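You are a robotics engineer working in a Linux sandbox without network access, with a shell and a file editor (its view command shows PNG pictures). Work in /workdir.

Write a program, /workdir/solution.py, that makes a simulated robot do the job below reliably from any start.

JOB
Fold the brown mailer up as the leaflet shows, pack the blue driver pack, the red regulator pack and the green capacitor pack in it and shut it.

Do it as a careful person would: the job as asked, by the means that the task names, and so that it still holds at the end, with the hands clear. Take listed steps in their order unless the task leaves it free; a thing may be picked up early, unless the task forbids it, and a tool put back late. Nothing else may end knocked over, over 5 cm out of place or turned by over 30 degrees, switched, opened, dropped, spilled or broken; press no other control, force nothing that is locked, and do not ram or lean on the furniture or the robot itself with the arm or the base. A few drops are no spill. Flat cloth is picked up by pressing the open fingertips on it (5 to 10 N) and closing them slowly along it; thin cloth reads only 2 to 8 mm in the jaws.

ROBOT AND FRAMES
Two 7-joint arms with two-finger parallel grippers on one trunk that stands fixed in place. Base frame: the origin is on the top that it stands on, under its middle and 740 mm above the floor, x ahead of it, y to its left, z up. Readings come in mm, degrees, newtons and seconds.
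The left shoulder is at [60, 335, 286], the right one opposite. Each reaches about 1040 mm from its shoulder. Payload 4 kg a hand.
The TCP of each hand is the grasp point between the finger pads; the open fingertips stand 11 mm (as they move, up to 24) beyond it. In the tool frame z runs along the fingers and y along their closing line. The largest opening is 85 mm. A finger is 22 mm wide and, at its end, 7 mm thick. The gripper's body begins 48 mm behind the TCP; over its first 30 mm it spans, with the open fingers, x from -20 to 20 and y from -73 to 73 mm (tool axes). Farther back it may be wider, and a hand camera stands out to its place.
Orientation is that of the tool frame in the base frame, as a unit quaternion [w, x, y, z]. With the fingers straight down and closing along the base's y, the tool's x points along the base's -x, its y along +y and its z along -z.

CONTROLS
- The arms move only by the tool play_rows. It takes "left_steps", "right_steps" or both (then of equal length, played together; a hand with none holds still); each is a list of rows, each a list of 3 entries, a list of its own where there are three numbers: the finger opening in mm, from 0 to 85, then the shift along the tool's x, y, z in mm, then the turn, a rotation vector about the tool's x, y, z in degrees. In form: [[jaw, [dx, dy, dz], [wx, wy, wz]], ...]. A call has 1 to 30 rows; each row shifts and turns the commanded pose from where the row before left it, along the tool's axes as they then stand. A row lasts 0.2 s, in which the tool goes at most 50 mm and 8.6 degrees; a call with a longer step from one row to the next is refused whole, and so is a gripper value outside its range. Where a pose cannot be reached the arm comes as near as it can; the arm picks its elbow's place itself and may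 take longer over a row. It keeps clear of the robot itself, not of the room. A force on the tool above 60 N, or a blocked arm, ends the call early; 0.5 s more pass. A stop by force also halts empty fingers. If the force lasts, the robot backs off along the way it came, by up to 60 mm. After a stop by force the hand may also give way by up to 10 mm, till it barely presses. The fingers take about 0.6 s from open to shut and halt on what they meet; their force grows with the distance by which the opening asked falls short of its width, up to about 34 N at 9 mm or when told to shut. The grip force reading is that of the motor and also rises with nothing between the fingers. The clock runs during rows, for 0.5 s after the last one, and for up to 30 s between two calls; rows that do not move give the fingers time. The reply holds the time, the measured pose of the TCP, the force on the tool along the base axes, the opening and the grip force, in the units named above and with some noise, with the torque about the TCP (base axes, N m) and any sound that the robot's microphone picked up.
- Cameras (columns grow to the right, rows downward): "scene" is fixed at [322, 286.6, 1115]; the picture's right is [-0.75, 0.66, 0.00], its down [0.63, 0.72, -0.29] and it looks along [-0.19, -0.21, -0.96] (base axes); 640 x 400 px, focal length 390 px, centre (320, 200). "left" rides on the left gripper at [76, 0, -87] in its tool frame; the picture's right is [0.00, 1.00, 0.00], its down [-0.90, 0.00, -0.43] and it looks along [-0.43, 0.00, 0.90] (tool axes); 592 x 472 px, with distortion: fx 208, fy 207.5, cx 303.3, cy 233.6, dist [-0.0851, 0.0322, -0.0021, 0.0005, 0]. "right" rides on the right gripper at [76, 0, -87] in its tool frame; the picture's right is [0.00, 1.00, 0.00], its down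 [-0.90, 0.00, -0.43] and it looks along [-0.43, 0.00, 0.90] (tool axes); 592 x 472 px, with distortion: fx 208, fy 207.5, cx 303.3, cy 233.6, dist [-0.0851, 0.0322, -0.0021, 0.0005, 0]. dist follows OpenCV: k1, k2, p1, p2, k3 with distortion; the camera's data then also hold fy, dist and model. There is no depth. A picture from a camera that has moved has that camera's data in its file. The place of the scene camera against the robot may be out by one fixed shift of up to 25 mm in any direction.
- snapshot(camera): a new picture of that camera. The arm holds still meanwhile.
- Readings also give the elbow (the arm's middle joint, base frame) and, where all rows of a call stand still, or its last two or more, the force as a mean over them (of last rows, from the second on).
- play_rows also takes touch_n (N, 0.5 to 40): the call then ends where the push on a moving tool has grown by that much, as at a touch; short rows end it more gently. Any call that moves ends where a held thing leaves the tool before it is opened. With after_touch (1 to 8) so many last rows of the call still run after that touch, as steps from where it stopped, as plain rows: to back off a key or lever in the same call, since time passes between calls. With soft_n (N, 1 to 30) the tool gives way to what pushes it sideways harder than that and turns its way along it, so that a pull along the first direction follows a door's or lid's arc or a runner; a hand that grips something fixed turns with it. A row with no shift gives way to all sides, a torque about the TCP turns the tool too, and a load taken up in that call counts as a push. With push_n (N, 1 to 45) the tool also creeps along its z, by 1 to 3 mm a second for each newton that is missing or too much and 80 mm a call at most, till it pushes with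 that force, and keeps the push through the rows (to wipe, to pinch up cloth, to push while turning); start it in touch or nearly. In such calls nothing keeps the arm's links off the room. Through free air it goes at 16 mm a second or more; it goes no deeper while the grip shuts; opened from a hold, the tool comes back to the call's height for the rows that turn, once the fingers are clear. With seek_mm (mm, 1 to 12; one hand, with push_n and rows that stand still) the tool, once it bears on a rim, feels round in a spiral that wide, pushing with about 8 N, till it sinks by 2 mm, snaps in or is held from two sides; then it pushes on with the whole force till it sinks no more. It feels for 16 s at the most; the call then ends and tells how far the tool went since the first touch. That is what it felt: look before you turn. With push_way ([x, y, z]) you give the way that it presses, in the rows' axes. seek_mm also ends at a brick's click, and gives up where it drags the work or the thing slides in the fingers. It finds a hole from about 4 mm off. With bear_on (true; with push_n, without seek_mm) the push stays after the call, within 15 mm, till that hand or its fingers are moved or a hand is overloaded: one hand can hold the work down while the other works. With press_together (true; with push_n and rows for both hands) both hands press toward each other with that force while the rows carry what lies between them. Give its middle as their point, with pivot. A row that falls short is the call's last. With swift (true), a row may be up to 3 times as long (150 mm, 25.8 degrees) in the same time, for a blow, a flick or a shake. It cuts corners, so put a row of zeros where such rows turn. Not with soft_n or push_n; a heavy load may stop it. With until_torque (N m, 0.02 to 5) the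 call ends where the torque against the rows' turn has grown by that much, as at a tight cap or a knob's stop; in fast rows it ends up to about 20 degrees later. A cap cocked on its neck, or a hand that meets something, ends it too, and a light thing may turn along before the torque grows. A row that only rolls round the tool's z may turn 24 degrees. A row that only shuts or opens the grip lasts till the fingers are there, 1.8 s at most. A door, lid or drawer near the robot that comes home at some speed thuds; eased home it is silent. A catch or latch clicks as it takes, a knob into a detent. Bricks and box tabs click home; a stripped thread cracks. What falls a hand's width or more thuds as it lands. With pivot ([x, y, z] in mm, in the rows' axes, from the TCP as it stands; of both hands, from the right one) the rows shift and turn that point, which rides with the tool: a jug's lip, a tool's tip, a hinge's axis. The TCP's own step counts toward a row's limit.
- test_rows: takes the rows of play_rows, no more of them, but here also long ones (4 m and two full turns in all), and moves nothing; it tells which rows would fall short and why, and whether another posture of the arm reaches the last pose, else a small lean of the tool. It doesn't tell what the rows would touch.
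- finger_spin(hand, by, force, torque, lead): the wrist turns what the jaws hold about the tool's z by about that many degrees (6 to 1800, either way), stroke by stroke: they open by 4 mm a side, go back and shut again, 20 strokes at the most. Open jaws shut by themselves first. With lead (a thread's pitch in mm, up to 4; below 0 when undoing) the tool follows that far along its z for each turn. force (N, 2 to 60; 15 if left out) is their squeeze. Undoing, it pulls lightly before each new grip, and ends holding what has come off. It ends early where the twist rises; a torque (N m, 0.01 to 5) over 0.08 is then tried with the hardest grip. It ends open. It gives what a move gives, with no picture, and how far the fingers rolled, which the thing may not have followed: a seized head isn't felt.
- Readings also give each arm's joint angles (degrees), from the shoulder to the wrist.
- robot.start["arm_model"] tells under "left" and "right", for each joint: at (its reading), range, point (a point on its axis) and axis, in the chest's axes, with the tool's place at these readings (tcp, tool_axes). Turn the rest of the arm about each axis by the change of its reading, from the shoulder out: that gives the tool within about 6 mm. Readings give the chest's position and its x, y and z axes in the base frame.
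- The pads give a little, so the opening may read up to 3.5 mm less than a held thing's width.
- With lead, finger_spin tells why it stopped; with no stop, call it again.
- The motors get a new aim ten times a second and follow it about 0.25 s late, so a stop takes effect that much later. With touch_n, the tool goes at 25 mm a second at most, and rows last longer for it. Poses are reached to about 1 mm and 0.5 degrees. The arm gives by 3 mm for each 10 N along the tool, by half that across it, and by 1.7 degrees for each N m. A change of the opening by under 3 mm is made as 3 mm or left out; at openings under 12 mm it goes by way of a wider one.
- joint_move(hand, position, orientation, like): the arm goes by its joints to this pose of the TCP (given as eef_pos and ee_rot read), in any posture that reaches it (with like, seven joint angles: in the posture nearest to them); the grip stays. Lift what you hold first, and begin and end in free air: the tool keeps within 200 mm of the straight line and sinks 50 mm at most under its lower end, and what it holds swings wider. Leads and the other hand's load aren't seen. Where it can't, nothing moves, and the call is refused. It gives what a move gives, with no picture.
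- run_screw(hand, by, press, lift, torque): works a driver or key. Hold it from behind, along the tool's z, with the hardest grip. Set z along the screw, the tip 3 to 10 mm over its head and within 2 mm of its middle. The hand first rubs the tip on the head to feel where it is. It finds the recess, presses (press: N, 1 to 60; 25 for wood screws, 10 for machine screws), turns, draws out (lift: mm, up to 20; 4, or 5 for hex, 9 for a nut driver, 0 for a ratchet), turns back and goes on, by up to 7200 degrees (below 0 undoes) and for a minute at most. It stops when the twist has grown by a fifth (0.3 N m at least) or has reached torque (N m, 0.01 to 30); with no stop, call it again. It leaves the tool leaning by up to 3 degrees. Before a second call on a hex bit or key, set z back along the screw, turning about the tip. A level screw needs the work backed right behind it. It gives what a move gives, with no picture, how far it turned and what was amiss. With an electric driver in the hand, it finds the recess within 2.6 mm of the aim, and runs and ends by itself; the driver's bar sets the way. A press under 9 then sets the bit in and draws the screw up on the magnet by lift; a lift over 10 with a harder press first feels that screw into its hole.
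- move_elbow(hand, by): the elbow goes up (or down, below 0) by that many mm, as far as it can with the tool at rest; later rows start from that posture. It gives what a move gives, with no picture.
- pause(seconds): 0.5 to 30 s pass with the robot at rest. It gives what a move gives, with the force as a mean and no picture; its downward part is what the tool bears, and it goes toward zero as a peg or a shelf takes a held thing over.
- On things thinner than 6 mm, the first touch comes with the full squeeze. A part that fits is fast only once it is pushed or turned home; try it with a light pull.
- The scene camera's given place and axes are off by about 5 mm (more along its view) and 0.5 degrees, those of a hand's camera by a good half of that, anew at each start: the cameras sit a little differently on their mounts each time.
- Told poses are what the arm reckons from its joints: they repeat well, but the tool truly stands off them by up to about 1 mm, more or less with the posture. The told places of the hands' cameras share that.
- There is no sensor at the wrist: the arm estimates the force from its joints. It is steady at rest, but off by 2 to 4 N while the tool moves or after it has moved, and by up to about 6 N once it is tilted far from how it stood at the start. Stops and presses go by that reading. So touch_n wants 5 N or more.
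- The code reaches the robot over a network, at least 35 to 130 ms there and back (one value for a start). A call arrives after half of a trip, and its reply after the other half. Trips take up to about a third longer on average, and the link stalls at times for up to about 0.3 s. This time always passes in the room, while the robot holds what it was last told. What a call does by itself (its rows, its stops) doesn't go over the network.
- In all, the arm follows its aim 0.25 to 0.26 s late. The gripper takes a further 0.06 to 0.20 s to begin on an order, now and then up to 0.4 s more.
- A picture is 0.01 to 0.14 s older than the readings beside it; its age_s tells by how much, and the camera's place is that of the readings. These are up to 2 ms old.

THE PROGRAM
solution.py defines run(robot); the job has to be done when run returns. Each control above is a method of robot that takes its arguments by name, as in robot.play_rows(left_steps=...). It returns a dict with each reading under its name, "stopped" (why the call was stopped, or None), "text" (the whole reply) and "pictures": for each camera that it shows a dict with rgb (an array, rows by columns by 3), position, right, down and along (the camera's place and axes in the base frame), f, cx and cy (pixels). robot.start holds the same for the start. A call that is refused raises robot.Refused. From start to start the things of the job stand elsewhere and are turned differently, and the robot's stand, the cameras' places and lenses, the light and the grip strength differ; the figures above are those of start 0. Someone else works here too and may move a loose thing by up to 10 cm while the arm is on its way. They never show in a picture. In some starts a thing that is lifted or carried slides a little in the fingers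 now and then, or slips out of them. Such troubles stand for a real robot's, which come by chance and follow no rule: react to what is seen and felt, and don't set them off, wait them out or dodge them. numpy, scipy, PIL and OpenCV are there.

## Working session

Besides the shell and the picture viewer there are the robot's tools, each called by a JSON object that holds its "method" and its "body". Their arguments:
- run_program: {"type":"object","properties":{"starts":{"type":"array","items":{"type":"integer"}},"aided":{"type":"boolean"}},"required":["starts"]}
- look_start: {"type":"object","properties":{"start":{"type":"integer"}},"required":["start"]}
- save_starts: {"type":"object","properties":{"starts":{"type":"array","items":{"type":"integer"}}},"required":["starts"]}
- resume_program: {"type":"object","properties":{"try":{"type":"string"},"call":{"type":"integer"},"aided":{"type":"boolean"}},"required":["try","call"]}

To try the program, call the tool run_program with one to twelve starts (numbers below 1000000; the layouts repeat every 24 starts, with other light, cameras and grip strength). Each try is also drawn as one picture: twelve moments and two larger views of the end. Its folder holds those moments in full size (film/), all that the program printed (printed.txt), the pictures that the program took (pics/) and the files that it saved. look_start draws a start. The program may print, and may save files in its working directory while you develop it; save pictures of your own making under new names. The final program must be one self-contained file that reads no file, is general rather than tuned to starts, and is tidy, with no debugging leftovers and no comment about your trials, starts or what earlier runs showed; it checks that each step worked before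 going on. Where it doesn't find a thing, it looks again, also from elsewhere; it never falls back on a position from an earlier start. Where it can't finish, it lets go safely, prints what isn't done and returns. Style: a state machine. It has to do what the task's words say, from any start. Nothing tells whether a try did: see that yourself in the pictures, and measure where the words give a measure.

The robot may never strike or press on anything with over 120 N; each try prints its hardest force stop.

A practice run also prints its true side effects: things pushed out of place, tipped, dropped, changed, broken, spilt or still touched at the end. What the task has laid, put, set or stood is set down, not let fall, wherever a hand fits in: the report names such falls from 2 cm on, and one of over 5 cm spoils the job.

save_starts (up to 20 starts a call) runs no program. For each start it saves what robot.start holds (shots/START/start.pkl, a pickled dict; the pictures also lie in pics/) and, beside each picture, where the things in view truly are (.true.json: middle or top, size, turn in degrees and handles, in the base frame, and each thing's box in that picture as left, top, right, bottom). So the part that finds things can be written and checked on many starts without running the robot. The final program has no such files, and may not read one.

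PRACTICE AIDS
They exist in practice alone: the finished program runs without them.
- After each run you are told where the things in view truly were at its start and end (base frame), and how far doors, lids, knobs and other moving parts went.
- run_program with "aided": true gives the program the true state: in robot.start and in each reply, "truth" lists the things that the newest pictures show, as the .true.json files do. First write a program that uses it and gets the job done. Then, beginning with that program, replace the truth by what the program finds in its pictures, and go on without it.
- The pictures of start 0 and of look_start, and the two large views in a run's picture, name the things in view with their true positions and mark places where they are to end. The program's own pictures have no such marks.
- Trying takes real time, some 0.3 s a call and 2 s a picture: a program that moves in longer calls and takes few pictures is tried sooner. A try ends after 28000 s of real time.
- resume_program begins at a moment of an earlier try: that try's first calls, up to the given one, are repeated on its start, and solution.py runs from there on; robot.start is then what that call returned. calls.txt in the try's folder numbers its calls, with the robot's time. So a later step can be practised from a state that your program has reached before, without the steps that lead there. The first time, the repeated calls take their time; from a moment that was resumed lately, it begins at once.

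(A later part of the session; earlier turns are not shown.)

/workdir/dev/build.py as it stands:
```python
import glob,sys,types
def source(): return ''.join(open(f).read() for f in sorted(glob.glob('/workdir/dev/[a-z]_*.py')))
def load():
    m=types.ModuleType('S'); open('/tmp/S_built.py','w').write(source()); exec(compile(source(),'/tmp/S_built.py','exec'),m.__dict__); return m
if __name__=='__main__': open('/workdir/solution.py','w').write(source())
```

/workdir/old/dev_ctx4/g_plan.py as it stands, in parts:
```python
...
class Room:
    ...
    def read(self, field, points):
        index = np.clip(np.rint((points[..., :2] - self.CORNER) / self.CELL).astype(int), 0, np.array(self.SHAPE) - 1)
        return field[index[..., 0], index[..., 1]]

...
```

{"method": "run_program", "body": {"starts": [301,302,304,305,308,309,310,311]}}

```text
start 301: the program ran to its end; ended at 957 s after 402 calls; force stops 0; side effects: none; picture: runs/083_start301/film.png
truly, at the start (base frame, mm): brown mailer middle [209.0, 103.0, 2.0], turned 82.0 degrees; blue driver pack middle [291.0, -188.0, 11.0], turned 175.0 degrees; brown mailer inside top [205.0, 103.0, 3.0], turned 82.0 degrees; red regulator pack middle [199.0, 391.0, 11.0], turned -12.0 degrees; green capacitor pack middle [117.0, -184.0, 11.0], turned -64.0 degrees; brown mailer left front ear middle [282.0, -31.0, 2.0], turned to -0.0 degrees (shut 90.0, open 0.0); brown mailer front wall middle [300.0, 89.0, 2.0], turned to 0.0 degrees (shut 90.0, open 0.0); brown mailer left outer wall middle [190.0, -28.0, 2.0], turned to -0.0 degrees (shut 90.0, open 0.0); brown mailer left wall top middle [185.0, -65.0, 2.0], turned to 0.0 degrees (shut 90.0, open 0.0); brown mailer left inner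 wall middle [179.0, -100.0, 2.0], turned to 0.0 degrees (shut 90.0, open 0.0); brown mailer right front ear middle [316.0, 210.0, 2.0], turned to -0.0 degrees (shut 90.0, open 0.0); brown mailer right inner wall middle [238.0, 306.0, 2.0], turned to 0.0 degrees (shut 90.0, open 0.0); brown mailer left back ear middle [101.0, -4.0, 2.0], turned to 0.0 degrees (shut 90.0, open 0.0); brown mailer right wall top middle [233.0, 270.0, 2.0], turned to 0.0 degrees (shut 90.0, open 0.0); brown mailer right outer wall middle [228.0, 233.0, 2.0], turned to -0.0 degrees (shut 90.0, open 0.0); brown mailer back wall middle [117.0, 116.0, 2.0], turned to -0.0 degrees (shut 90.0, open 0.0)
truly, at the end (base frame, mm): brown mailer right wall top middle [340.0, 75.0, 69.0], turned to 89.4 degrees (shut 90.0, open 0.0); brown mailer left wall top middle [359.0, -115.0, 69.0], turned to 84.8 degrees (shut 90.0, open 0.0); brown mailer lid middle [349.0, -20.0, 66.0], turned to 91.1 degrees (shut 90.0, open 0.0); brown mailer right lid wing middle [340.0, 66.0, 41.0], turned to 90.2 degrees (shut 90.0, open 0.0); brown mailer left lid wing middle [358.0, -106.0, 41.0], turned to 90.7 degrees (shut 90.0, open 0.0); brown mailer right outer wall middle [339.0, 78.0, 35.0], turned to 89.6 degrees (shut 90.0, open 0.0); brown mailer right inner wall middle [340.0, 71.0, 36.0], turned to 90.0 degrees (shut 90.0, open 0.0); brown mailer left inner wall middle [359.0, -111.0, 36.0], turned to 94.6 degrees (shut 90.0, open 0.0); brown mailer left outer wall middle [360.0, -118.0, 35.0], turned to 89.6 degrees (shut 90.0, open 0.0); brown mailer back wall middle [292.0, -26.0, 35.0], turned to 91.1 degrees (shut 90.0, open 0.0); brown mailer front wall middle [409.0, -14.0, 35.0], turned to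 89.3 degrees (shut 90.0, open 0.0); brown mailer tuck flap middle [406.0, -14.0, 34.0], turned to 88.5 degrees (shut 90.0, open 0.0)
truly, parts that move: brown mailer left front ear turns from 90 (shut) to 0 (open) degrees: -0 at the start, -42.5 to 155.4 on the way, 89.5 at the end; brown mailer front wall turns from 90 (shut) to 0 (open) degrees: 0 at the start, 0 to 150.6 on the way, 89.3 at the end; brown mailer left outer wall turns from 90 (shut) to 0 (open) degrees: -0 at the start, -0 to 90.3 on the way, 89.6 at the end; brown mailer left wall top turns from 90 (shut) to 0 (open) degrees: 0 at the start, 0 to 99.4 on the way, 84.8 at the end; brown mailer left inner wall turns from 90 (shut) to 0 (open) degrees: 0 at the start, 0 to 108.8 on the way, 94.6 at the end; brown mailer right front ear turns from 90 (shut) to 0 (open) degrees: -0 at the start, -42.5 to 151.6 on the way, 89.5 at the end; brown mailer right inner wall turns from 90 (shut) to 0 (open) degrees: 0 at the start, 0 to 98.3 on the way, 90 at the end; brown mailer left back ear turns from 90 (shut) to 0 (open) degrees: 0 at the start, 0 to 150.1 on the way, 89.5 at the end
The mailer is folded, packed and shut.

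start 302: the program ran to its end; ended at 992 s after 419 calls; force stops 0; side effects: none; picture: runs/083_start302/film.png
truly, at the start (base frame, mm): brown mailer middle [224.0, -24.0, 2.0], turned 94.0 degrees; blue driver pack middle [238.0, -349.0, 11.0], turned -61.0 degrees; brown mailer inside top [220.0, -24.0, 3.0], turned 94.0 degrees; red regulator pack middle [60.0, 197.0, 11.0], turned -151.0 degrees; green capacitor pack middle [27.0, -234.0, 11.0], turned 12.0 degrees; brown mailer front wall middle [316.0, -17.0, 2.0], turned to 0.0 degrees (shut 90.0, open 0.0); brown mailer left front ear middle [324.0, -138.0, 2.0], turned to -0.0 degrees (shut 90.0, open 0.0); brown mailer right front ear middle [306.0, 104.0, 2.0], turned to -0.0 degrees (shut 90.0, open 0.0); brown mailer left inner wall middle [239.0, -228.0, 2.0], turned to 0.0 degrees (shut 90.0, open 0.0); brown mailer left outer wall middle [233.0, -155.0, 2.0], turned to -0.0 degrees (shut 90.0, open 0.0); brown mailer left wall top middle [236.0, -192.0, 2.0], turned to 0.0 degrees (shut 90.0, open 0.0)
truly, at the end (base frame, mm): brown mailer left wall top middle [337.0, -73.0, 69.0], turned to 89.2 degrees (shut 90.0, open 0.0); brown mailer right wall top middle [371.0, 115.0, 69.0], turned to 86.8 degrees (shut 90.0, open 0.0); brown mailer lid middle [353.0, 21.0, 66.0], turned to 91.2 degrees (shut 90.0, open 0.0); brown mailer left lid wing middle [337.0, -65.0, 41.0], turned to 89.5 degrees (shut 90.0, open 0.0); brown mailer right lid wing middle [368.0, 107.0, 41.0], turned to 89.8 degrees (shut 90.0, open 0.0); brown mailer left outer wall middle [336.0, -76.0, 35.0], turned to 89.6 degrees (shut 90.0, open 0.0); brown mailer left inner wall middle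 [338.0, -69.0, 36.0], turned to 90.2 degrees (shut 90.0, open 0.0); brown mailer right inner wall middle [370.0, 111.0, 36.0], turned to 92.6 degrees (shut 90.0, open 0.0); brown mailer right outer wall middle [371.0, 118.0, 35.0], turned to 89.6 degrees (shut 90.0, open 0.0); brown mailer back wall middle [296.0, 31.0, 35.0], turned to 91.1 degrees (shut 90.0, open 0.0); brown mailer front wall middle [412.0, 10.0, 35.0], turned to 89.3 degrees (shut 90.0, open 0.0); brown mailer tuck flap middle [409.0, 11.0, 34.0], turned to 88.5 degrees (shut 90.0, open 0.0)
truly, parts that move: brown mailer front wall turns from 90 (shut) to 0 (open) degrees: 0 at the start, 0 to 151.9 on the way, 89.3 at the end; brown mailer left front ear turns from 90 (shut) to 0 (open) degrees: -0 at the start, -47.3 to 154.8 on the way, 89.5 at the end; brown mailer right front ear turns from 90 (shut) to 0 (open) degrees: -0 at the start, -47.3 to 155.1 on the way, 89.5 at the end; brown mailer left inner wall turns from 90 (shut) to 0 (open) degrees: 0 at the start, 0 to 98.7 on the way, 90.2 at the end; brown mailer left outer wall turns from 90 (shut) to 0 (open) degrees: -0 at the start, -0.2 to 90.4 on the way, 89.6 at the end; brown mailer left wall top turns from 90 (shut) to 0 (open) degrees: 0 at the start, 0 to 99.5 on the way, 89.2 at the end; brown mailer left lid wing turns from 90 (shut) to 0 (open) degrees: 0 at the start, 0 to 152.6 on the way, 89.5 at the end; brown mailer left back ear turns from 90 (shut) to 0 (open) degrees: 0 at the start, 0 to 148.8 on the way, 89.5 at the end
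The mailer is folded, packed and shut.

start 304: the program ran to its end; ended at 1026 s after 443 calls; force stops 0; side effects: none; picture: runs/083_start304/film.png
truly, at the start (base frame, mm): brown mailer middle [265.0, 9.0, 2.0], turned 84.0 degrees; blue driver pack middle [219.0, -319.0, 11.0], turned 160.0 degrees; brown mailer inside top [261.0, 9.0, 3.0], turned 84.0 degrees; red regulator pack middle [67.0, 221.0, 11.0], turned 170.0 degrees; green capacitor pack middle [7.0, -230.0, 11.0], turned 42.0 degrees; brown mailer right front ear middle [369.0, 119.0, 2.0], turned to -0.0 degrees (shut 90.0, open 0.0); brown mailer front wall middle [356.0, -1.0, 2.0], turned to -0.0 degrees (shut 90.0, open 0.0); brown mailer right outer wall middle [279.0, 140.0, 2.0], turned to -0.0 degrees (shut 90.0, open 0.0); brown mailer right wall top middle [284.0, 177.0, 2.0], turned to 0.0 degrees (shut 90.0, open 0.0); brown mailer right inner wall middle [288.0, 213.0, 2.0], turned to 0.0 degrees (shut 90.0, open 0.0); brown mailer left front ear middle [342.0, -122.0, 2.0], turned to -0.0 degrees (shut 90.0, open 0.0); brown mailer right back ear middle [188.0, 140.0, 2.0], turned to 0.0 degrees (shut 90.0, open 0.0); brown mailer back wall middle [173.0, 19.0, 2.0], turned to -0.0 degrees (shut 90.0, open 0.0); brown mailer left outer wall middle [250.0, -122.0, 2.0], turned to -0.0 degrees (shut 90.0, open 0.0); brown mailer left inner wall middle [242.0, -195.0, 2.0], turned to 0.0 degrees (shut 90.0, open 0.0); brown mailer left wall top middle [246.0, -159.0, 2.0], turned to 0.0 degrees (shut 90.0, open 0.0)
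truly, at the end (base frame, mm): brown mailer right wall top middle [309.0, 161.0, 69.0], turned to 85.5 degrees (shut 90.0, open 0.0); brown mailer left wall top middle [288.0, -29.0, 69.0], turned to 87.6 degrees (shut 90.0, open 0.0); brown mailer right lid wing middle [307.0, 152.0, 41.0], turned to 90.5 degrees (shut 90.0, open 0.0); brown mailer lid middle [298.0, 66.0, 66.0], turned to 91.2 degrees (shut 90.0, open 0.0); brown mailer right outer wall middle [309.0, 164.0, 35.0], turned to 89.6 degrees (shut 90.0, open 0.0); brown mailer right inner wall middle [308.0, 157.0, 36.0], turned to 93.9 degrees (shut 90.0, open 0.0); brown mailer left lid wing middle [288.0, -20.0, 41.0], turned to 90.7 degrees (shut 90.0, open 0.0); brown mailer left outer wall middle [287.0, -32.0, 35.0], turned to 89.6 degrees (shut 90.0, open 0.0); brown mailer left inner wall middle [288.0, -25.0, 36.0], turned to 91.7 degrees (shut 90.0, open 0.0); brown mailer back wall middle [240.0, 72.0, 35.0], turned to 91.1 degrees (shut 90.0, open 0.0); brown mailer tuck flap middle [354.0, 60.0, 34.0], turned to 88.5 degrees (shut 90.0, open 0.0); brown mailer front wall middle [357.0, 59.0, 35.0], turned to 89.3 degrees (shut 90.0, open 0.0)
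truly, parts that move: brown mailer right front ear turns from 90 (shut) to 0 (open) degrees: -0 at the start, -44.5 to 158.6 on the way, 89.5 at the end; brown mailer front wall turns from 90 (shut) to 0 (open) degrees: -0 at the start, -0 to 151.1 on the way, 89.3 at the end; brown mailer right outer wall turns from 90 (shut) to 0 (open) degrees: -0 at the start, -0.1 to 90.3 on the way, 89.6 at the end; brown mailer right wall top turns from 90 (shut) to 0 (open) degrees: 0 at the start, 0 to 99.6 on the way, 85.5 at the end; brown mailer right inner wall turns from 90 (shut) to 0 (open) degrees: 0 at the start, 0 to 98 on the way, 93.9 at the end; brown mailer left front ear turns from 90 (shut) to 0 (open) degrees: -0 at the start, -44.5 to 152 on the way, 89.5 at the end; brown mailer right back ear turns from 90 (shut) to 0 (open) degrees: 0 at the start, 0 to 147.3 on the way, 89.5 at the end; brown mailer back wall turns from 90 (shut) to 0 (open) degrees: -0 at the start, -0 to 133.5 on the way, 91.1 at the end
Trouble with clearing the work place: stopped (left hand): the held thing left the tool; the commanded pose is now the measured one
The mailer is folded, packed and shut.

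start 305: the program ran to its end; ended at 914 s after 393 calls; force stops 0; side effects: none; picture: runs/083_start305/film.png
truly, at the start (base frame, mm): brown mailer middle [248.0, -1.0, 2.0], turned 77.0 degrees; blue driver pack middle [242.0, -440.0, 11.0], turned -122.0 degrees; brown mailer inside top [244.0, 0.0, 3.0], turned 77.0 degrees; red regulator pack middle [369.0, 340.0, 11.0], turned -89.0 degrees; green capacitor pack middle [194.0, -334.0, 11.0], turned -9.0 degrees; brown mailer right front ear middle [365.0, 96.0, 2.0], turned to -0.0 degrees (shut 90.0, open 0.0); brown mailer front wall middle [338.0, -22.0, 2.0], turned to 0.0 degrees (shut 90.0, open 0.0); brown mailer right outer wall middle [278.0, 127.0, 2.0], turned to -0.0 degrees (shut 90.0, open 0.0); brown mailer right wall top middle [287.0, 163.0, 2.0], turned to 0.0 degrees (shut 90.0, open 0.0); brown mailer right inner wall middle [295.0, 199.0, 2.0], turned to 0.0 degrees (shut 90.0, open 0.0); brown mailer left front ear middle [309.0, -140.0, 2.0], turned to -0.0 degrees (shut 90.0, open 0.0); brown mailer right back ear middle [187.0, 138.0, 2.0], turned to 0.0 degrees (shut 90.0, open 0.0); brown mailer back wall middle [158.0, 20.0, 2.0], turned to -0.0 degrees (shut 90.0, open 0.0); brown mailer left outer wall middle [218.0, -130.0, 2.0], turned to -0.0 degrees (shut 90.0, open 0.0); brown mailer left wall top middle [209.0, -165.0, 2.0], turned to 0.0 degrees (shut 90.0, open 0.0)
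truly, at the end (base frame, mm): brown mailer right wall top middle [352.0, 48.0, 69.0], turned to 86.0 degrees (shut 90.0, open 0.0); brown mailer left wall top middle [398.0, -137.0, 69.0], turned to 88.3 degrees (shut 90.0, open 0.0); brown mailer lid middle [375.0, -45.0, 66.0], turned to 91.2 degrees (shut 90.0, open 0.0); brown mailer right lid wing middle [353.0, 39.0, 41.0], turned to 90.2 degrees (shut 90.0, open 0.0); brown mailer right inner wall middle [353.0, 44.0, 36.0], turned to 93.4 degrees (shut 90.0, open 0.0); brown mailer right outer wall middle [351.0, 51.0, 35.0], turned to 89.6 degrees (shut 90.0, open 0.0); brown mailer left lid wing middle [395.0, -130.0, 41.0], turned to 89.8 degrees (shut 90.0, open 0.0); brown mailer left inner wall middle [397.0, -134.0, 36.0], turned to 91.1 degrees (shut 90.0, open 0.0); brown mailer left outer wall middle [398.0, -141.0, 35.0], turned to 89.6 degrees (shut 90.0, open 0.0); brown mailer back wall middle [318.0, -59.0, 35.0], turned to 91.1 degrees (shut 90.0, open 0.0); brown mailer front wall middle [433.0, -31.0, 35.0], turned to 89.3 degrees (shut 90.0, open 0.0); brown mailer tuck flap middle [430.0, -31.0, 34.0], turned to 88.5 degrees (shut 90.0, open 0.0)
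truly, parts that move: brown mailer right front ear turns from 90 (shut) to 0 (open) degrees: -0 at the start, -53.9 to 160.4 on the way, 89.5 at the end; brown mailer front wall turns from 90 (shut) to 0 (open) degrees: 0 at the start, 0 to 153.7 on the way, 89.3 at the end; brown mailer right outer wall turns from 90 (shut) to 0 (open) degrees: -0 at the start, -0 to 90.4 on the way, 89.6 at the end; brown mailer right wall top turns from 90 (shut) to 0 (open) degrees: 0 at the start, 0 to 99.5 on the way, 86 at the end; brown mailer right inner wall turns from 90 (shut) to 0 (open) degrees: 0 at the start, 0 to 98.6 on the way, 93.4 at the end; brown mailer left front ear turns from 90 (shut) to 0 (open) degrees: -0 at the start, -53.9 to 152.7 on the way, 89.5 at the end; brown mailer right back ear turns from 90 (shut) to 0 (open) degrees: 0 at the start, 0 to 146.3 on the way, 89.5 at the end; brown mailer back wall turns from 90 (shut) to 0 (open) degrees: -0 at the start, -0 to 132.8 on the way, 91.1 at the end
The mailer is folded, packed and shut.

start 308: the program ran to its end; ended at 1057 s after 442 calls; force stops 0; side effects: none; picture: runs/083_start308/film.png
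truly, at the start (base frame, mm): brown mailer middle [271.0, -34.0, 2.0], turned 83.0 degrees; blue driver pack middle [185.0, -341.0, 11.0], turned 27.0 degrees; brown mailer inside top [267.0, -33.0, 3.0], turned 83.0 degrees; red regulator pack middle [256.0, 312.0, 11.0], turned 97.0 degrees; green capacitor pack middle [50.0, -224.0, 11.0], turned 136.0 degrees; brown mailer right front ear middle [377.0, 75.0, 2.0], turned to -0.0 degrees (shut 90.0, open 0.0); brown mailer left inner wall middle [245.0, -237.0, 2.0], turned to 0.0 degrees (shut 90.0, open 0.0); brown mailer left front ear middle [346.0, -166.0, 2.0], turned to -0.0 degrees (shut 90.0, open 0.0); brown mailer front wall middle [363.0, -46.0, 2.0], turned to -0.0 degrees (shut 90.0, open 0.0); brown mailer left wall top middle [250.0, -201.0, 2.0], turned to 0.0 degrees (shut 90.0, open 0.0); brown mailer left outer wall middle [254.0, -165.0, 2.0], turned to -0.0 degrees (shut 90.0, open 0.0); brown mailer right outer wall middle [288.0, 97.0, 2.0], turned to -0.0 degrees (shut 90.0, open 0.0); brown mailer right wall top middle [293.0, 134.0, 2.0], turned to 0.0 degrees (shut 90.0, open 0.0); brown mailer right inner wall middle [297.0, 170.0, 2.0], turned to 0.0 degrees (shut 90.0, open 0.0); brown mailer left back ear middle [165.0, -143.0, 2.0], turned to 0.0 degrees (shut 90.0, open 0.0)
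truly, at the end (base frame, mm): brown mailer left wall top middle [299.0, -33.0, 69.0], turned to 88.4 degrees (shut 90.0, open 0.0); brown mailer right wall top middle [314.0, 156.0, 69.0], turned to 87.2 degrees (shut 90.0, open 0.0); brown mailer lid middle [306.0, 61.0, 66.0], turned to 91.2 degrees (shut 90.0, open 0.0); brown mailer left lid wing middle [299.0, -25.0, 41.0], turned to 90.9 degrees (shut 90.0, open 0.0); brown mailer right lid wing middle [312.0, 148.0, 41.0], turned to 90.0 degrees (shut 90.0, open 0.0); brown mailer left outer wall middle [299.0, -37.0, 35.0], turned to 89.6 degrees (shut 90.0, open 0.0); brown mailer left inner wall middle [300.0, -30.0, 36.0], turned to 91.0 degrees (shut 90.0, open 0.0); brown mailer right inner wall middle [314.0, 153.0, 36.0], turned to 92.2 degrees (shut 90.0, open 0.0); brown mailer right outer wall middle [314.0, 160.0, 35.0], turned to 89.6 degrees (shut 90.0, open 0.0); brown mailer back wall middle [248.0, 66.0, 35.0], turned to 91.1 degrees (shut 90.0, open 0.0); brown mailer tuck flap middle [363.0, 57.0, 34.0], turned to 88.5 degrees (shut 90.0, open 0.0); brown mailer front wall middle [366.0, 57.0, 35.0], turned to 89.3 degrees (shut 90.0, open 0.0)
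truly, parts that move: brown mailer right front ear turns from 90 (shut) to 0 (open) degrees: -0 at the start, -53.4 to 157.6 on the way, 89.5 at the end; brown mailer left inner wall turns from 90 (shut) to 0 (open) degrees: 0 at the start, 0 to 98.6 on the way, 91 at the end; brown mailer left front ear turns from 90 (shut) to 0 (open) degrees: -0 at the start, -53.4 to 154 on the way, 89.5 at the end; brown mailer front wall turns from 90 (shut) to 0 (open) degrees: -0 at the start, -0 to 153.6 on the way, 89.3 at the end; brown mailer left wall top turns from 90 (shut) to 0 (open) degrees: 0 at the start, 0 to 99.6 on the way, 88.4 at the end; brown mailer left outer wall turns from 90 (shut) to 0 (open) degrees: -0 at the start, -0 to 90.4 on the way, 89.6 at the end; brown mailer right outer wall turns from 90 (shut) to 0 (open) degrees: -0 at the start, -0 to 90.1 on the way, 89.6 at the end; brown mailer right wall top turns from 90 (shut) to 0 (open) degrees: 0 at the start, 0 to 99.3 on the way, 87.2 at the end
Trouble with packing: stopped in row 4 (left hand): the held thing left the tool; the commanded pose is now the measured one
The mailer is folded, packed and shut.

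start 309: the program ran to its end; ended at 1100 s after 438 calls; force stops 0; side effects: none; picture: runs/083_start309/film.png
truly, at the start (base frame, mm): brown mailer middle [169.0, -119.0, 2.0], turned 70.0 degrees; blue driver pack middle [325.0, -407.0, 11.0], turned -167.0 degrees; brown mailer inside top [165.0, -117.0, 3.0], turned 70.0 degrees; red regulator pack middle [165.0, 248.0, 11.0], turned 165.0 degrees; green capacitor pack middle [207.0, -432.0, 11.0], turned -167.0 degrees; brown mailer right front ear middle [295.0, -35.0, 2.0], turned to -0.0 degrees (shut 90.0, open 0.0); brown mailer left front ear middle [214.0, -263.0, 2.0], turned to -0.0 degrees (shut 90.0, open 0.0); brown mailer front wall middle [256.0, -150.0, 2.0], turned to 0.0 degrees (shut 90.0, open 0.0); brown mailer right inner wall middle [237.0, 75.0, 2.0], turned to 0.0 degrees (shut 90.0, open 0.0); brown mailer right wall top middle [225.0, 40.0, 2.0], turned to 0.0 degrees (shut 90.0, open 0.0); brown mailer right outer wall middle [213.0, 6.0, 2.0], turned to -0.0 degrees (shut 90.0, open 0.0); brown mailer left inner wall middle [100.0, -312.0, 2.0], turned to 0.0 degrees (shut 90.0, open 0.0)
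truly, at the end (base frame, mm): brown mailer left wall top middle [472.0, 74.0, 69.0], turned to 86.8 degrees (shut 90.0, open 0.0); brown mailer lid middle [377.0, 70.0, 66.0], turned to 91.4 degrees (shut 90.0, open 0.0); brown mailer right wall top middle [282.0, 68.0, 69.0], turned to 89.5 degrees (shut 90.0, open 0.0); brown mailer front wall middle [375.0, 130.0, 35.0], turned to 89.4 degrees (shut 90.0, open 0.0); brown mailer back wall middle [379.0, 12.0, 35.0], turned to 90.8 degrees (shut 90.0, open 0.0); brown mailer tuck flap middle [375.0, 127.0, 34.0], turned to 88.2 degrees (shut 90.0, open 0.0); brown mailer left lid wing middle [464.0, 72.0, 41.0], turned to 89.5 degrees (shut 90.0, open 0.0); brown mailer left inner wall middle [468.0, 73.0, 36.0], turned to 92.6 degrees (shut 90.0, open 0.0); brown mailer left outer wall middle [475.0, 74.0, 35.0], turned to 89.6 degrees (shut 90.0, open 0.0); brown mailer right inner wall middle [285.0, 68.0, 36.0], turned to 89.8 degrees (shut 90.0, open 0.0); brown mailer right outer wall middle [278.0, 68.0, 35.0], turned to 89.6 degrees (shut 90.0, open 0.0); card divider middle [286.0, 500.0, 48.0], turned 90.0 degrees; card divider middle [242.0, 500.0, 48.0], turned 90.0 degrees; card divider middle [198.0, 500.0, 48.0], turned 90.0 degrees; card divider middle [154.0, 500.0, 48.0], turned 90.0 degrees
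truly, parts that move: brown mailer right front ear turns from 90 (shut) to 0 (open) degrees: -0 at the start, -61.5 to 155.3 on the way, 89.5 at the end; brown mailer left front ear turns from 90 (shut) to 0 (open) degrees: -0 at the start, -61.5 to 153.6 on the way, 89.5 at the end; brown mailer front wall turns from 90 (shut) to 0 (open) degrees: 0 at the start, 0 to 156 on the way, 89.4 at the end; brown mailer right inner wall turns from 90 (shut) to 0 (open) degrees: 0 at the start, 0 to 98.4 on the way, 89.8 at the end; brown mailer right wall top turns from 90 (shut) to 0 (open) degrees: 0 at the start, 0 to 99.4 on the way, 89.5 at the end; brown mailer right outer wall turns from 90 (shut) to 0 (open) degrees: -0 at the start, -0 to 90.4 on the way, 89.6 at the end; brown mailer left inner wall turns from 90 (shut) to 0 (open) degrees: 0 at the start, 0 to 98.6 on the way, 92.6 at the end; brown mailer back wall turns from 90 (shut) to 0 (open) degrees: -0 at the start, -0 to 128.6 on the way, 90.8 at the end
Trouble with the ears: the joints of the left arm do not allow the move
Trouble with the ears: the joints of the left arm do not allow the move
The mailer is folded, packed and shut.

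start 310: the program ran to its end; ended at 1216 s after 488 calls; force stops 1, the hardest at 60 N; side effects: none; picture: runs/083_start310/film.png
truly, at the start (base frame, mm): brown mailer middle [196.0, -93.0, 2.0], turned 76.0 degrees; blue driver pack middle [212.0, -385.0, 11.0], turned -114.0 degrees; brown mailer inside top [192.0, -92.0, 3.0], turned 76.0 degrees; red regulator pack middle [70.0, 150.0, 11.0], turned -1.0 degrees; green capacitor pack middle [14.0, -456.0, 11.0], turned -120.0 degrees; brown mailer right front ear middle [315.0, 1.0, 2.0], turned to -0.0 degrees (shut 90.0, open 0.0); brown mailer front wall middle [285.0, -116.0, 2.0], turned to 0.0 degrees (shut 90.0, open 0.0); brown mailer left front ear middle [254.0, -234.0, 2.0], turned to -0.0 degrees (shut 90.0, open 0.0); brown mailer right outer wall middle [229.0, 34.0, 2.0], turned to -0.0 degrees (shut 90.0, open 0.0); brown mailer right wall top middle [238.0, 70.0, 2.0], turned to 0.0 degrees (shut 90.0, open 0.0); brown mailer right inner wall middle [247.0, 105.0, 2.0], turned to 0.0 degrees (shut 90.0, open 0.0)
truly, at the end (base frame, mm): brown mailer right wall top middle [229.0, -121.0, 69.0], turned to 89.7 degrees (shut 90.0, open 0.0); brown mailer right lid wing middle [223.0, -116.0, 41.0], turned to 90.8 degrees (shut 90.0, open 0.0); brown mailer back wall middle [185.0, -19.0, 35.0], turned to 91.1 degrees (shut 90.0, open 0.0); brown mailer right outer wall middle [232.0, -123.0, 35.0], turned to 89.6 degrees (shut 90.0, open 0.0); brown mailer right inner wall middle [226.0, -119.0, 36.0], turned to 89.7 degrees (shut 90.0, open 0.0); brown mailer lid middle [151.0, -67.0, 66.0], turned to 91.1 degrees (shut 90.0, open 0.0); brown mailer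 left wall top middle [73.0, -13.0, 69.0], turned to 85.2 degrees (shut 90.0, open 0.0); brown mailer front wall middle [117.0, -116.0, 35.0], turned to 89.2 degrees (shut 90.0, open 0.0); brown mailer tuck flap middle [119.0, -113.0, 34.0], turned to 88.5 degrees (shut 90.0, open 0.0); brown mailer left inner wall middle [76.0, -15.0, 36.0], turned to 94.1 degrees (shut 90.0, open 0.0); brown mailer left outer wall middle [70.0, -11.0, 35.0], turned to 89.6 degrees (shut 90.0, open 0.0)
truly, parts that move: brown mailer right front ear turns from 90 (shut) to 0 (open) degrees: -0 at the start, -52 to 156.4 on the way, 89.5 at the end; brown mailer front wall turns from 90 (shut) to 0 (open) degrees: 0 at the start, 0 to 153.1 on the way, 89.2 at the end; brown mailer left front ear turns from 90 (shut) to 0 (open) degrees: -0 at the start, -52 to 156 on the way, 89.5 at the end; brown mailer right outer wall turns from 90 (shut) to 0 (open) degrees: -0 at the start, -0 to 90.4 on the way, 89.6 at the end; brown mailer right wall top turns from 90 (shut) to 0 (open) degrees: 0 at the start, 0 to 99.6 on the way, 89.7 at the end; brown mailer right inner wall turns from 90 (shut) to 0 (open) degrees: 0 at the start, 0 to 98.4 on the way, 89.7 at the end; brown mailer left inner wall turns from 90 (shut) to 0 (open) degrees: 0 at the start, 0 to 98.7 on the way, 94.1 at the end; brown mailer left wall top turns from 90 (shut) to 0 (open) degrees: 0 at the start, 0 to 99.7 on the way, 85.2 at the end
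Trouble with the front wall: stopped in row 14 (left hand): the force on the tool passed its limit at 60 N (the readings are from after the stop); the commanded pose is now the measured one
The mailer is folded, packed and shut.

start 311: the program ran to its end; ended at 942 s after 391 calls; force stops 0; side effects: none; picture: runs/083_start311/film.png
truly, at the start (base frame, mm): brown mailer middle [212.0, 46.0, 2.0], turned 124.0 degrees; blue driver pack middle [277.0, -274.0, 11.0], turned 52.0 degrees; brown mailer inside top [209.0, 44.0, 3.0], turned 124.0 degrees; red regulator pack middle [197.0, 326.0, 11.0], turned 137.0 degrees; green capacitor pack middle [163.0, -273.0, 11.0], turned 62.0 degrees; brown mailer left inner wall middle [326.0, -125.0, 2.0], turned to 0.0 degrees (shut 90.0, open 0.0); brown mailer left wall top middle [306.0, -95.0, 2.0], turned to 0.0 degrees (shut 90.0, open 0.0); brown mailer left front ear middle [355.0, -5.0, 2.0], turned to -0.0 degrees (shut 90.0, open 0.0); brown mailer front wall middle [289.0, 97.0, 2.0], turned to 0.0 degrees (shut 90.0, open 0.0); brown mailer left outer wall middle [285.0, -64.0, 2.0], turned to -0.0 degrees (shut 90.0, open 0.0); brown mailer left back ear middle [203.0, -106.0, 2.0], turned to 0.0 degrees (shut 90.0, open 0.0); brown mailer right front ear middle [221.0, 197.0, 2.0], turned to -0.0 degrees (shut 90.0, open 0.0)
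truly, at the end (base frame, mm): brown mailer right wall top middle [303.0, 46.0, 69.0], turned to 88.5 degrees (shut 90.0, open 0.0); brown mailer left wall top middle [313.0, -144.0, 69.0], turned to 85.6 degrees (shut 90.0, open 0.0); brown mailer lid middle [308.0, -49.0, 66.0], turned to 91.1 degrees (shut 90.0, open 0.0); brown mailer right lid wing middle [303.0, 38.0, 41.0], turned to 89.5 degrees (shut 90.0, open 0.0); brown mailer left lid wing middle [312.0, -136.0, 41.0], turned to 90.3 degrees (shut 90.0, open 0.0); brown mailer right outer wall middle [303.0, 49.0, 35.0], turned to 89.6 degrees (shut 90.0, open 0.0); brown mailer right inner wall middle [303.0, 42.0, 36.0], turned to 90.9 degrees (shut 90.0, open 0.0); brown mailer left inner wall middle [313.0, -141.0, 36.0], turned to 93.8 degrees (shut 90.0, open 0.0); brown mailer left outer wall middle [314.0, -148.0, 35.0], turned to 89.6 degrees (shut 90.0, open 0.0); brown mailer back wall middle [250.0, -52.0, 35.0], turned to 91.1 degrees (shut 90.0, open 0.0); brown mailer tuck flap middle [365.0, -46.0, 34.0], turned to 88.5 degrees (shut 90.0, open 0.0); brown mailer front wall middle [368.0, -46.0, 35.0], turned to 89.2 degrees (shut 90.0, open 0.0)
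truly, parts that move: brown mailer left inner wall turns from 90 (shut) to 0 (open) degrees: 0 at the start, 0 to 98.3 on the way, 93.8 at the end; brown mailer left wall top turns from 90 (shut) to 0 (open) degrees: 0 at the start, 0 to 99.3 on the way, 85.6 at the end; brown mailer left front ear turns from 90 (shut) to 0 (open) degrees: -0 at the start, -52.8 to 155.4 on the way, 89.5 at the end; brown mailer front wall turns from 90 (shut) to 0 (open) degrees: 0 at the start, 0 to 153.4 on the way, 89.2 at the end; brown mailer left outer wall turns from 90 (shut) to 0 (open) degrees: -0 at the start, -0 to 90.1 on the way, 89.6 at the end; brown mailer left back ear turns from 90 (shut) to 0 (open) degrees: 0 at the start, 0 to 149.2 on the way, 89.5 at the end; brown mailer right front ear turns from 90 (shut) to 0 (open) degrees: -0 at the start, -52.8 to 157.1 on the way, 89.5 at the end; brown mailer back wall turns from 90 (shut) to 0 (open) degrees: -0 at the start, -0.1 to 130.5 on the way, 91.1 at the end
The mailer is folded, packed and shut.
```

```bash
cd /workdir && cat > tmp/inbox3.py <<'E'
# per try: the first two pictures after the last pack was set down (found by the wide inspect views), cropped around the packs
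import sys,glob,json,cv2,numpy as np
tiles=[]
for d in sys.argv[2:]:
    d='/workdir/runs/'+d
    fs=sorted(glob.glob(d+'/pics/*.png'),key=lambda f:int(f.split('/')[-1].split('_')[0])); C=[]
    for i,f in enumerate(fs):
        if i<len(fs)*0.6: continue
        j=json.load(open(f[:-4]+'.json'))
        if j['position'][2]<300: continue
        im=cv2.imread(f); h=cv2.cvtColor(im,cv2.COLOR_BGR2HSV).astype(int); H,S,V=h[...,0],h[...,1],h[...,2]
        red=((H<7)|(H>170))&(S>100)&(V>30); blue=(H>98)&(H<122)&(S>110)&(V>30)
        n,l,st,c=cv2.connectedComponentsWithStats(cv2.dilate(np.uint8(red),np.ones((5,5))));R=[(c[k],red[l==k].sum()) for k in range(1,n)]
        n,l,st,c=cv2.connectedComponentsWithStats(cv2.dilate(np.uint8(blue),np.ones((5,5))));B=[(c[k],blue[l==k].sum()) for k in range(1,n)]
        P=[((r+b)/2,min(a,e)) for r,a in R for b,e in B if a>80 and e>80 and 20<np.hypot(*(r-b))<85]
        if P: p=max(P,key=lambda x:x[1]); C.append((f,p[0],p[1]))
    pick=[C[int(k)] for k in np.linspace(len(C)*0.4,len(C)-1,3)] if C else []
    row=[]
    for f,c,_ in pick:
        im=cv2.copyMakeBorder(cv2.imread(f),120,120,120,120,cv2.BORDER_CONSTANT); x,y=int(c[0])+120,int(c[1])+120
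        t=cv2.resize(im[y-70:y+70,x-70:x+70],(220,220),interpolation=cv2.INTER_CUBIC); t=np.uint8(255*(t/255)**0.75)
        cv2.putText(t,d.split('start')[-1]+' '+f.split('/')[-1][:-4],(3,14),0,.45,(0,255,255),1); row.append(t)
    tiles.append(np.hstack(row+[np.zeros((220,220,3),np.uint8)]*(3-len(row))))
if len(tiles)%2: tiles.append(tiles[0]*0)
cv2.imwrite(sys.argv[1],np.vstack([np.hstack(tiles[k:k+2]) for k in range(0,len(tiles),2)]))
E
python3 tmp/inbox3.py tmp/inbox3.png 082_start291 082_start293 083_start301 083_start302 083_start304 083_start305 083_start308 083_start309 083_start310 083_start311; md5sum solution.py runs/083_start301/solution.py runs/082_start290/solution.py
```

```text
ad235356e775cd1a9d3eeb058e285fd3  solution.py
ad235356e775cd1a9d3eeb058e285fd3  runs/083_start301/solution.py
ad235356e775cd1a9d3eeb058e285fd3  runs/082_start290/solution.py
```

View /workdir/tmp/inbox3.png

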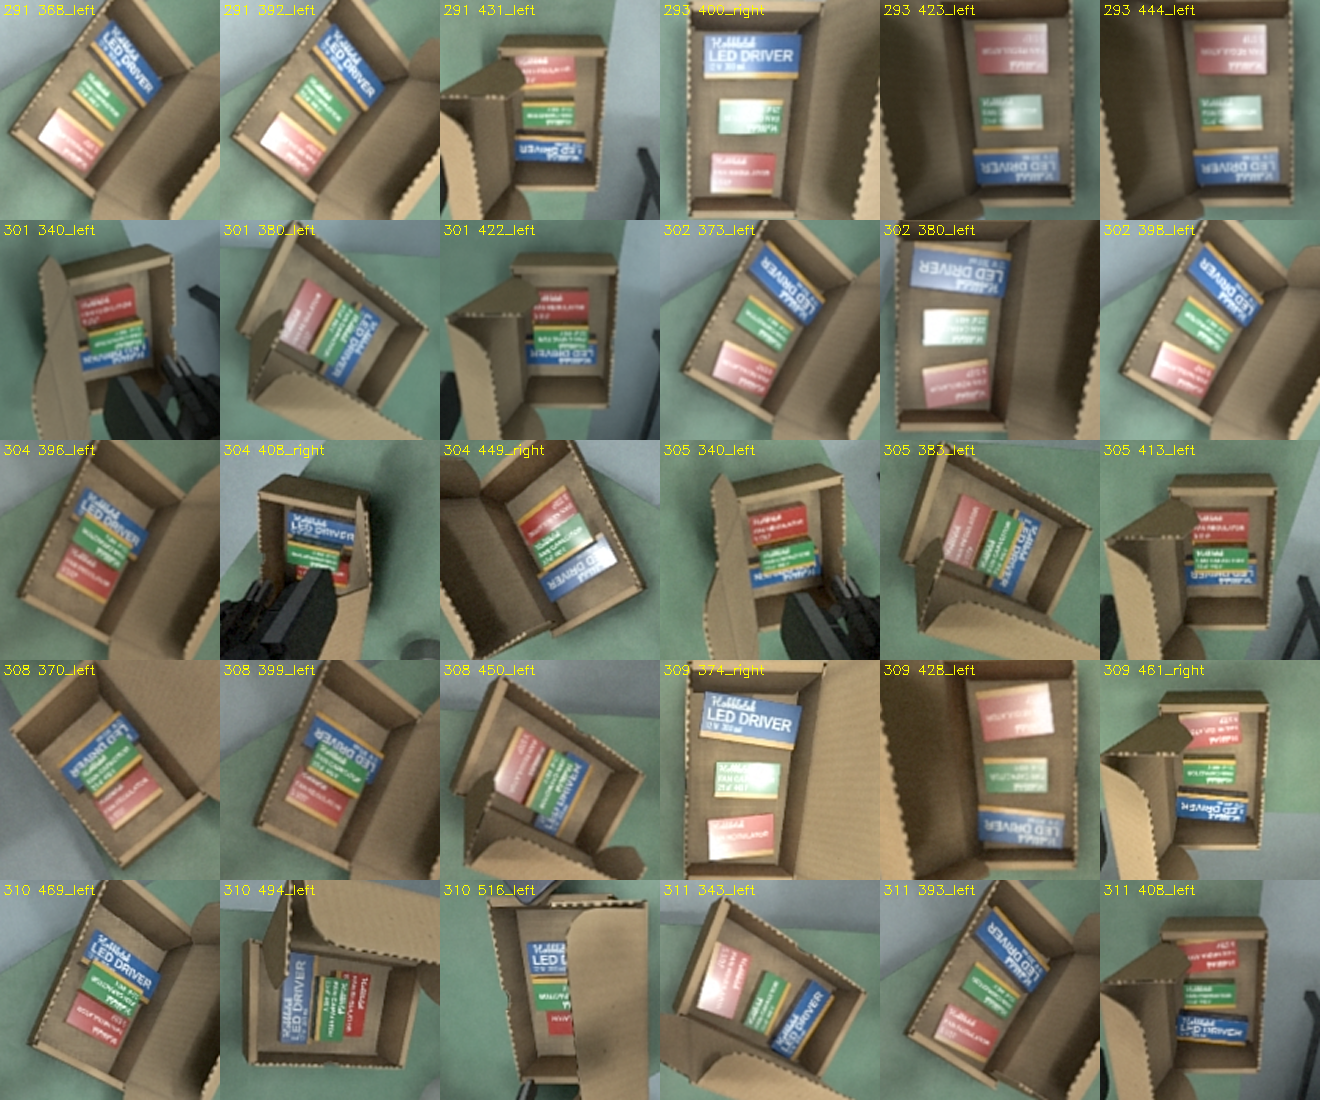

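```bash
cd /workdir && python3 - <<'E'
import glob,cv2,numpy as np
T=[]
for d in ['082_start291']+sorted(x.split('/')[-1] for x in glob.glob('runs/083_*')):
    f=sorted(glob.glob(f'runs/{d}/film/*.png'))[-1]
    im=cv2.resize(cv2.imread(f),(448,300)); cv2.putText(im,d,(3,14),0,.5,(0,255,255),1); T.append(im)
cv2.imwrite('tmp/ends.png',np.vstack([np.hstack(T[k:k+3]) for k in (0,3,6)]))
E
grep -n "def front" -A32 dev/i_steps.py | head -90; grep -n "def front_ways" -A45 dev/f_ops.py
```

```text
81:    def front_wall(self):
82-        if self.angles["front"] > 83:
83-            return "back_wall"
84-        floor = (-1.0, -2.0, 0.0)[(self.visits["front_wall"] - 1) % 3]
85-        way, worker = self.prepare(front_wall_ways(self.angles, floor), [{"front": a} for a in (20, 90, 150)])
86-        self.expect({"front": 89, ("front ear", 1): -24, ("front ear", -1): -24})
87-        self.bear_down(OTHER[worker], 40)
88-        self.follow(worker, way.work)
89-        self.end_step(worker)
90-        return "front_wall"
91-
92-    def back_wall(self):
93-        if self.angles["back"] > 52:
94-            return "ears"
95-        way, worker = self.prepare(back_wall_ways(), [{"back": a} for a in (8, 30, 60, 90, 130)])
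96-        (under, fold), (grip, tipping, hold), holder = way.stages, way.holds, OTHER[worker]
97-        self.expect({"back": 65, "lid": -14})
98-        self.follow(holder, tipping, 5, 3)
99-        self.follow(worker, under, 20)
100-        self.follow(holder, grip[-1:], 5, 3)
101-        self.let_go()
102-        self.holding = {worker: under}
103-        self.hover(holder, self.place.poses(hold))
104-        self.holding = {holder: hold}
105-        self.follow(holder, hold, 25)
106-        self.follow(worker, fold, 25)
107-        self.end_step(worker)
108-        return "back_wall"
109-
110-    def ears(self):
111-        open_ears = {side: [wall for wall in ("back", "front") if self.angles[wall + " ear", side] < 72] for side in (1, -1)}
112-        sides = [side for side in (1, -1) if open_ears[side]]
113-        if not sides:
```

View /workdir/tmp/ends.png

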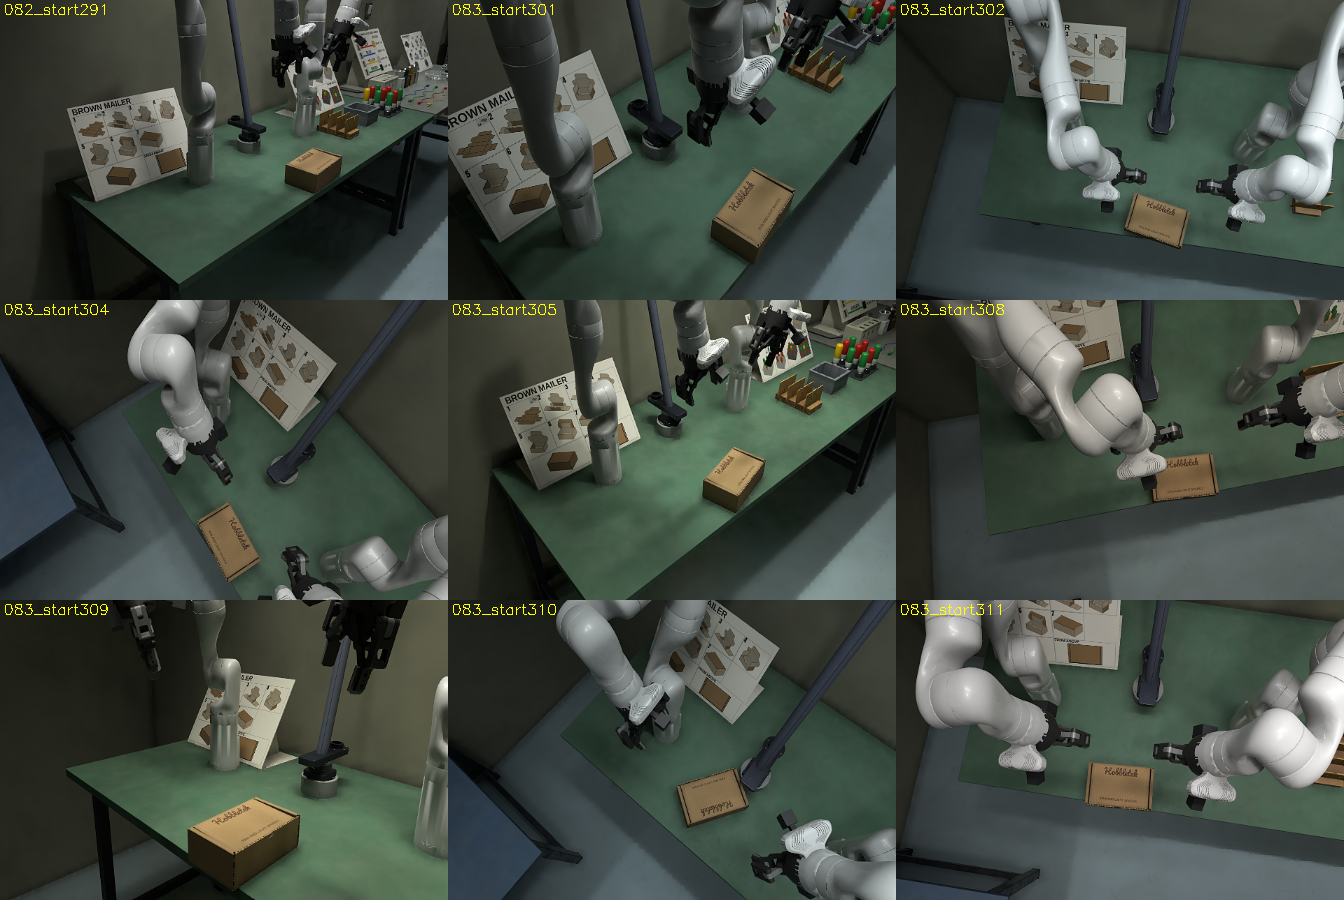

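```bash
cd /workdir && grep -n "def front_wall_ways" -A40 dev/f_ops.py; sed -n '/    def follow/,/    def /p;/    def bear_down/,/    def /p' dev/h_job.py; grep -l "Trouble with the front wall: stopped" runs/0[78]*/printed.txt | xargs grep -H "front wall: stopped" | cut -c1-150
```

```text
105:def front_wall_ways(angles, floor):
106-    """Lifts the wall's edge by friction, gets under it, and folds it so far over that it springs back upright."""
107-    ways = []
108-    for s in (1, -1):
109-        crease = Crease((-25 * s, -HALF_WIDTH), (0, -1))
110-        lift = [crease.tip(74, 25, 0), crease.tip(74, 8, 0), crease.tip(74, floor, 0, 2), crease.tip(74, floor, 0),
111-                crease.tip(58, floor, 0, 3), crease.tip(58, floor, 0, 4),
112-                *[crease.behind(58, a, 0) for a in (5, 12, 20, 28, 36, 45)], crease.behind(58, 45, 0, 12),
113-                crease.behind(80, 45, 0)]
114-        fold = [crease.tip(85, 20, 25), crease.tip(80, 9, 25), crease.tip(62, 9, 25)]
115-        fold += [crease.behind(52, a, tilt) for a, tilt in ((20, 25), (30, 30), (45, 35), (60, 35), (75, 35), (90, 35),
116-                                                            (105, 35), (120, 32), (135, 28), (147, 24), (159, 22))]
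117-        leave = [fold[-1].kept(7.5), *[crease.behind(52, a, 30) for a in (135, 120, 105, 90, 70)], crease.tip(45, 70, 30)]
118-        stages = [(lift if angles["front"] < 15 else []) + fold + leave]
119-        for toward, tilt, camera in ((45, 15, 0), (45, 15, 90), (45, 15, 180), (0, 25, 0), (0, 25, 90), (0, 13, 90)):
120-            axes = lean(vec(s * cos(toward), sin(toward), 0), tilt) @ upright((s * cos(camera), sin(camera)))
121-            ways.append(Way(stages, [press(vec(20 * s, 44, CARD), axes, 10, -8 * EY)], feet=[(20 * s, 42), (0, -30)]))
122-    return ways
123-
124-
125-def tipped(pose, side, degrees):
126-    """The pose of a hand that holds the mailer once that is tipped up at one side."""
127-    return pose.swung(EY, vec(-side * HALF_LENGTH, 0, 0), -degrees * side)
128-
129-
130-def back_wall_ways():
131-    """Tips the blank sideways to get under the flap, raises lid and wall together, then comes in
132-    low behind the wall and folds that over."""
133-    ways = []
134-    hold = press(vec(0, -10, CARD), lean(-EY, 17) @ upright(-EY), 11, 3 * EY)
135-    for side in (1, -1):
136-        crease = Crease((42 * side, HALF_WIDTH), (0, 1))
137-        under = [crease.tip(265, 50, 38), crease.tip(265, 15, 38), crease.tip(228, 15, 38)]
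138-        fold = [crease.behind(*step) for step in ((224, 5, 38), (220, 15, 38), (218, 30, 40), (216, 45, 45), (216, 60, 45),
139-                                                  (216, 75, 45), (216, 90, 45), (216, 102, 45), (216, 102, 45, 12),
140-                                                  (216, 80, 50), (216, 60, 55), (200, 35, 55))]
141-        low = [crease.behind(*step) for step in ((55, 55, 55), (55, 70, 55), (52, 85, 50), (52, 100, 45), (52, 115, 40),
142-                                                 (52, 128, 35), (52, 138, 30))]
143-        fold += [crease.tip(90, 48, 55), *low, low[-1].kept(7.5), *low[-2::-1], crease.tip(90, 40, 55), crease.tip(190, 60, 55)]
144-        for (x, _, _), grip in DEEP_PINCHES.items():
145-            if x * side > 0:
    def follow(self, hand, path, step=15.0, swing=8.0):
        """Plays a path that is given in the mailer's frame; the way to its beginning is through free air."""
        path = self.place.poses(path)
        self.approach(hand, path[0])
        self.hands.go(hand, path, step, swing)

    def approach(self, hand, pose):
    def bear_down(self, hand, force):
        """Presses on along the fingers till the hand bears on the mailer with about this force."""
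        deeper = np.clip(0.45 * (force - self.hands.force(hand)[2]), 0, 10)
        self.hands.go(hand, [self.hands.aim[hand].back(-deeper, rows=3)])

    def check_bearing(self, hand):
runs/072_start249/printed.txt:Trouble with the front wall: stopped in row 14 (left hand): the force on the tool passed its limit at 60 N (the readings
runs/076_start264/printed.txt:Trouble with the front wall: stopped in row 14 (left hand): the force on the tool passed its limit at 60 N (the readings
runs/082_start291/printed.txt:Trouble with the front wall: stopped in row 14 (right hand): the force on the tool passed its limit at 60 N (the reading
runs/083_start310/printed.txt:Trouble with the front wall: stopped in row 14 (left hand): the force on the tool passed its limit at 60 N (the readings
```

```bash
cd /workdir && python3 dev/lint.py; python3 -c "import ast;ast.parse(open('solution.py').read());print('parses')"; grep -nE "open\(|imread|imwrite|pickle|np\.load|np\.save|truth|TODO|DEBUG|start [0-9]|run 0[0-9]" solution.py; grep -nE "^(import|from) " solution.py; grep -n "print(" solution.py; wc -l solution.py; md5sum solution.py; grep -h Trouble runs/08[23]_*/printed.txt | cut -c1-110 | sort | uniq -c
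```

```text
long lines [] lines 2266
['# Its frame: origin under the middle of the bottom, x along the length, y toward the lid.', "# How much a pixel looks like each thing, by its red and blue tints against the table's.", '# -- looking', '# -- holding the mailer', '# -- packs']
parses
8:import re
9:from collections import Counter
10:from itertools import groupby, product
12:import cv2
13:import numpy as np
14:from scipy import ndimage, sparse
15:from scipy.sparse.csgraph import dijkstra
16:from scipy.spatial import cKDTree
17:from scipy.spatial.transform import Rotation
1322:        self.points = footprint([angles])
1438:        points = footprint([{**self.angles, **shape} for shape in shapes])
1481:def footprint(shapes):
2060:            print(f"Trouble with {STEPS[self.current]}: {trouble}")
2080:            print(f"Trouble with letting go: {trouble}")
2082:        print("Not done: " + ", ".join(STEPS[state] for state in left))
2231:            print("The mailer is folded, packed and shut.")
2266 solution.py
ad235356e775cd1a9d3eeb058e285fd3  solution.py
      1 Trouble with clearing the work place: stopped (left hand): the held thing left the tool; the commanded pose is
      2 Trouble with clearing the work place: the blue pack is not between the fingers
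      1 Trouble with packing: stopped in row 4 (left hand): the held thing left the tool; the commanded pose is now th
      1 Trouble with packing: the green pack is not between the fingers
      1 Trouble with the back wall: the joints of the left arm do not allow the move
      2 Trouble with the ears: the joints of the left arm do not allow the move
      1 Trouble with the front wall: stopped in row 14 (left hand): the force on the tool passed its limit at 60 N (th
      1 Trouble with the front wall: stopped in row 14 (right hand): the force on the tool passed its limit at 60 N (t
      1 Trouble with the front wall: the mailer is not where it was
      1 Trouble with the side walls: the joints of the left arm do not allow the move
```

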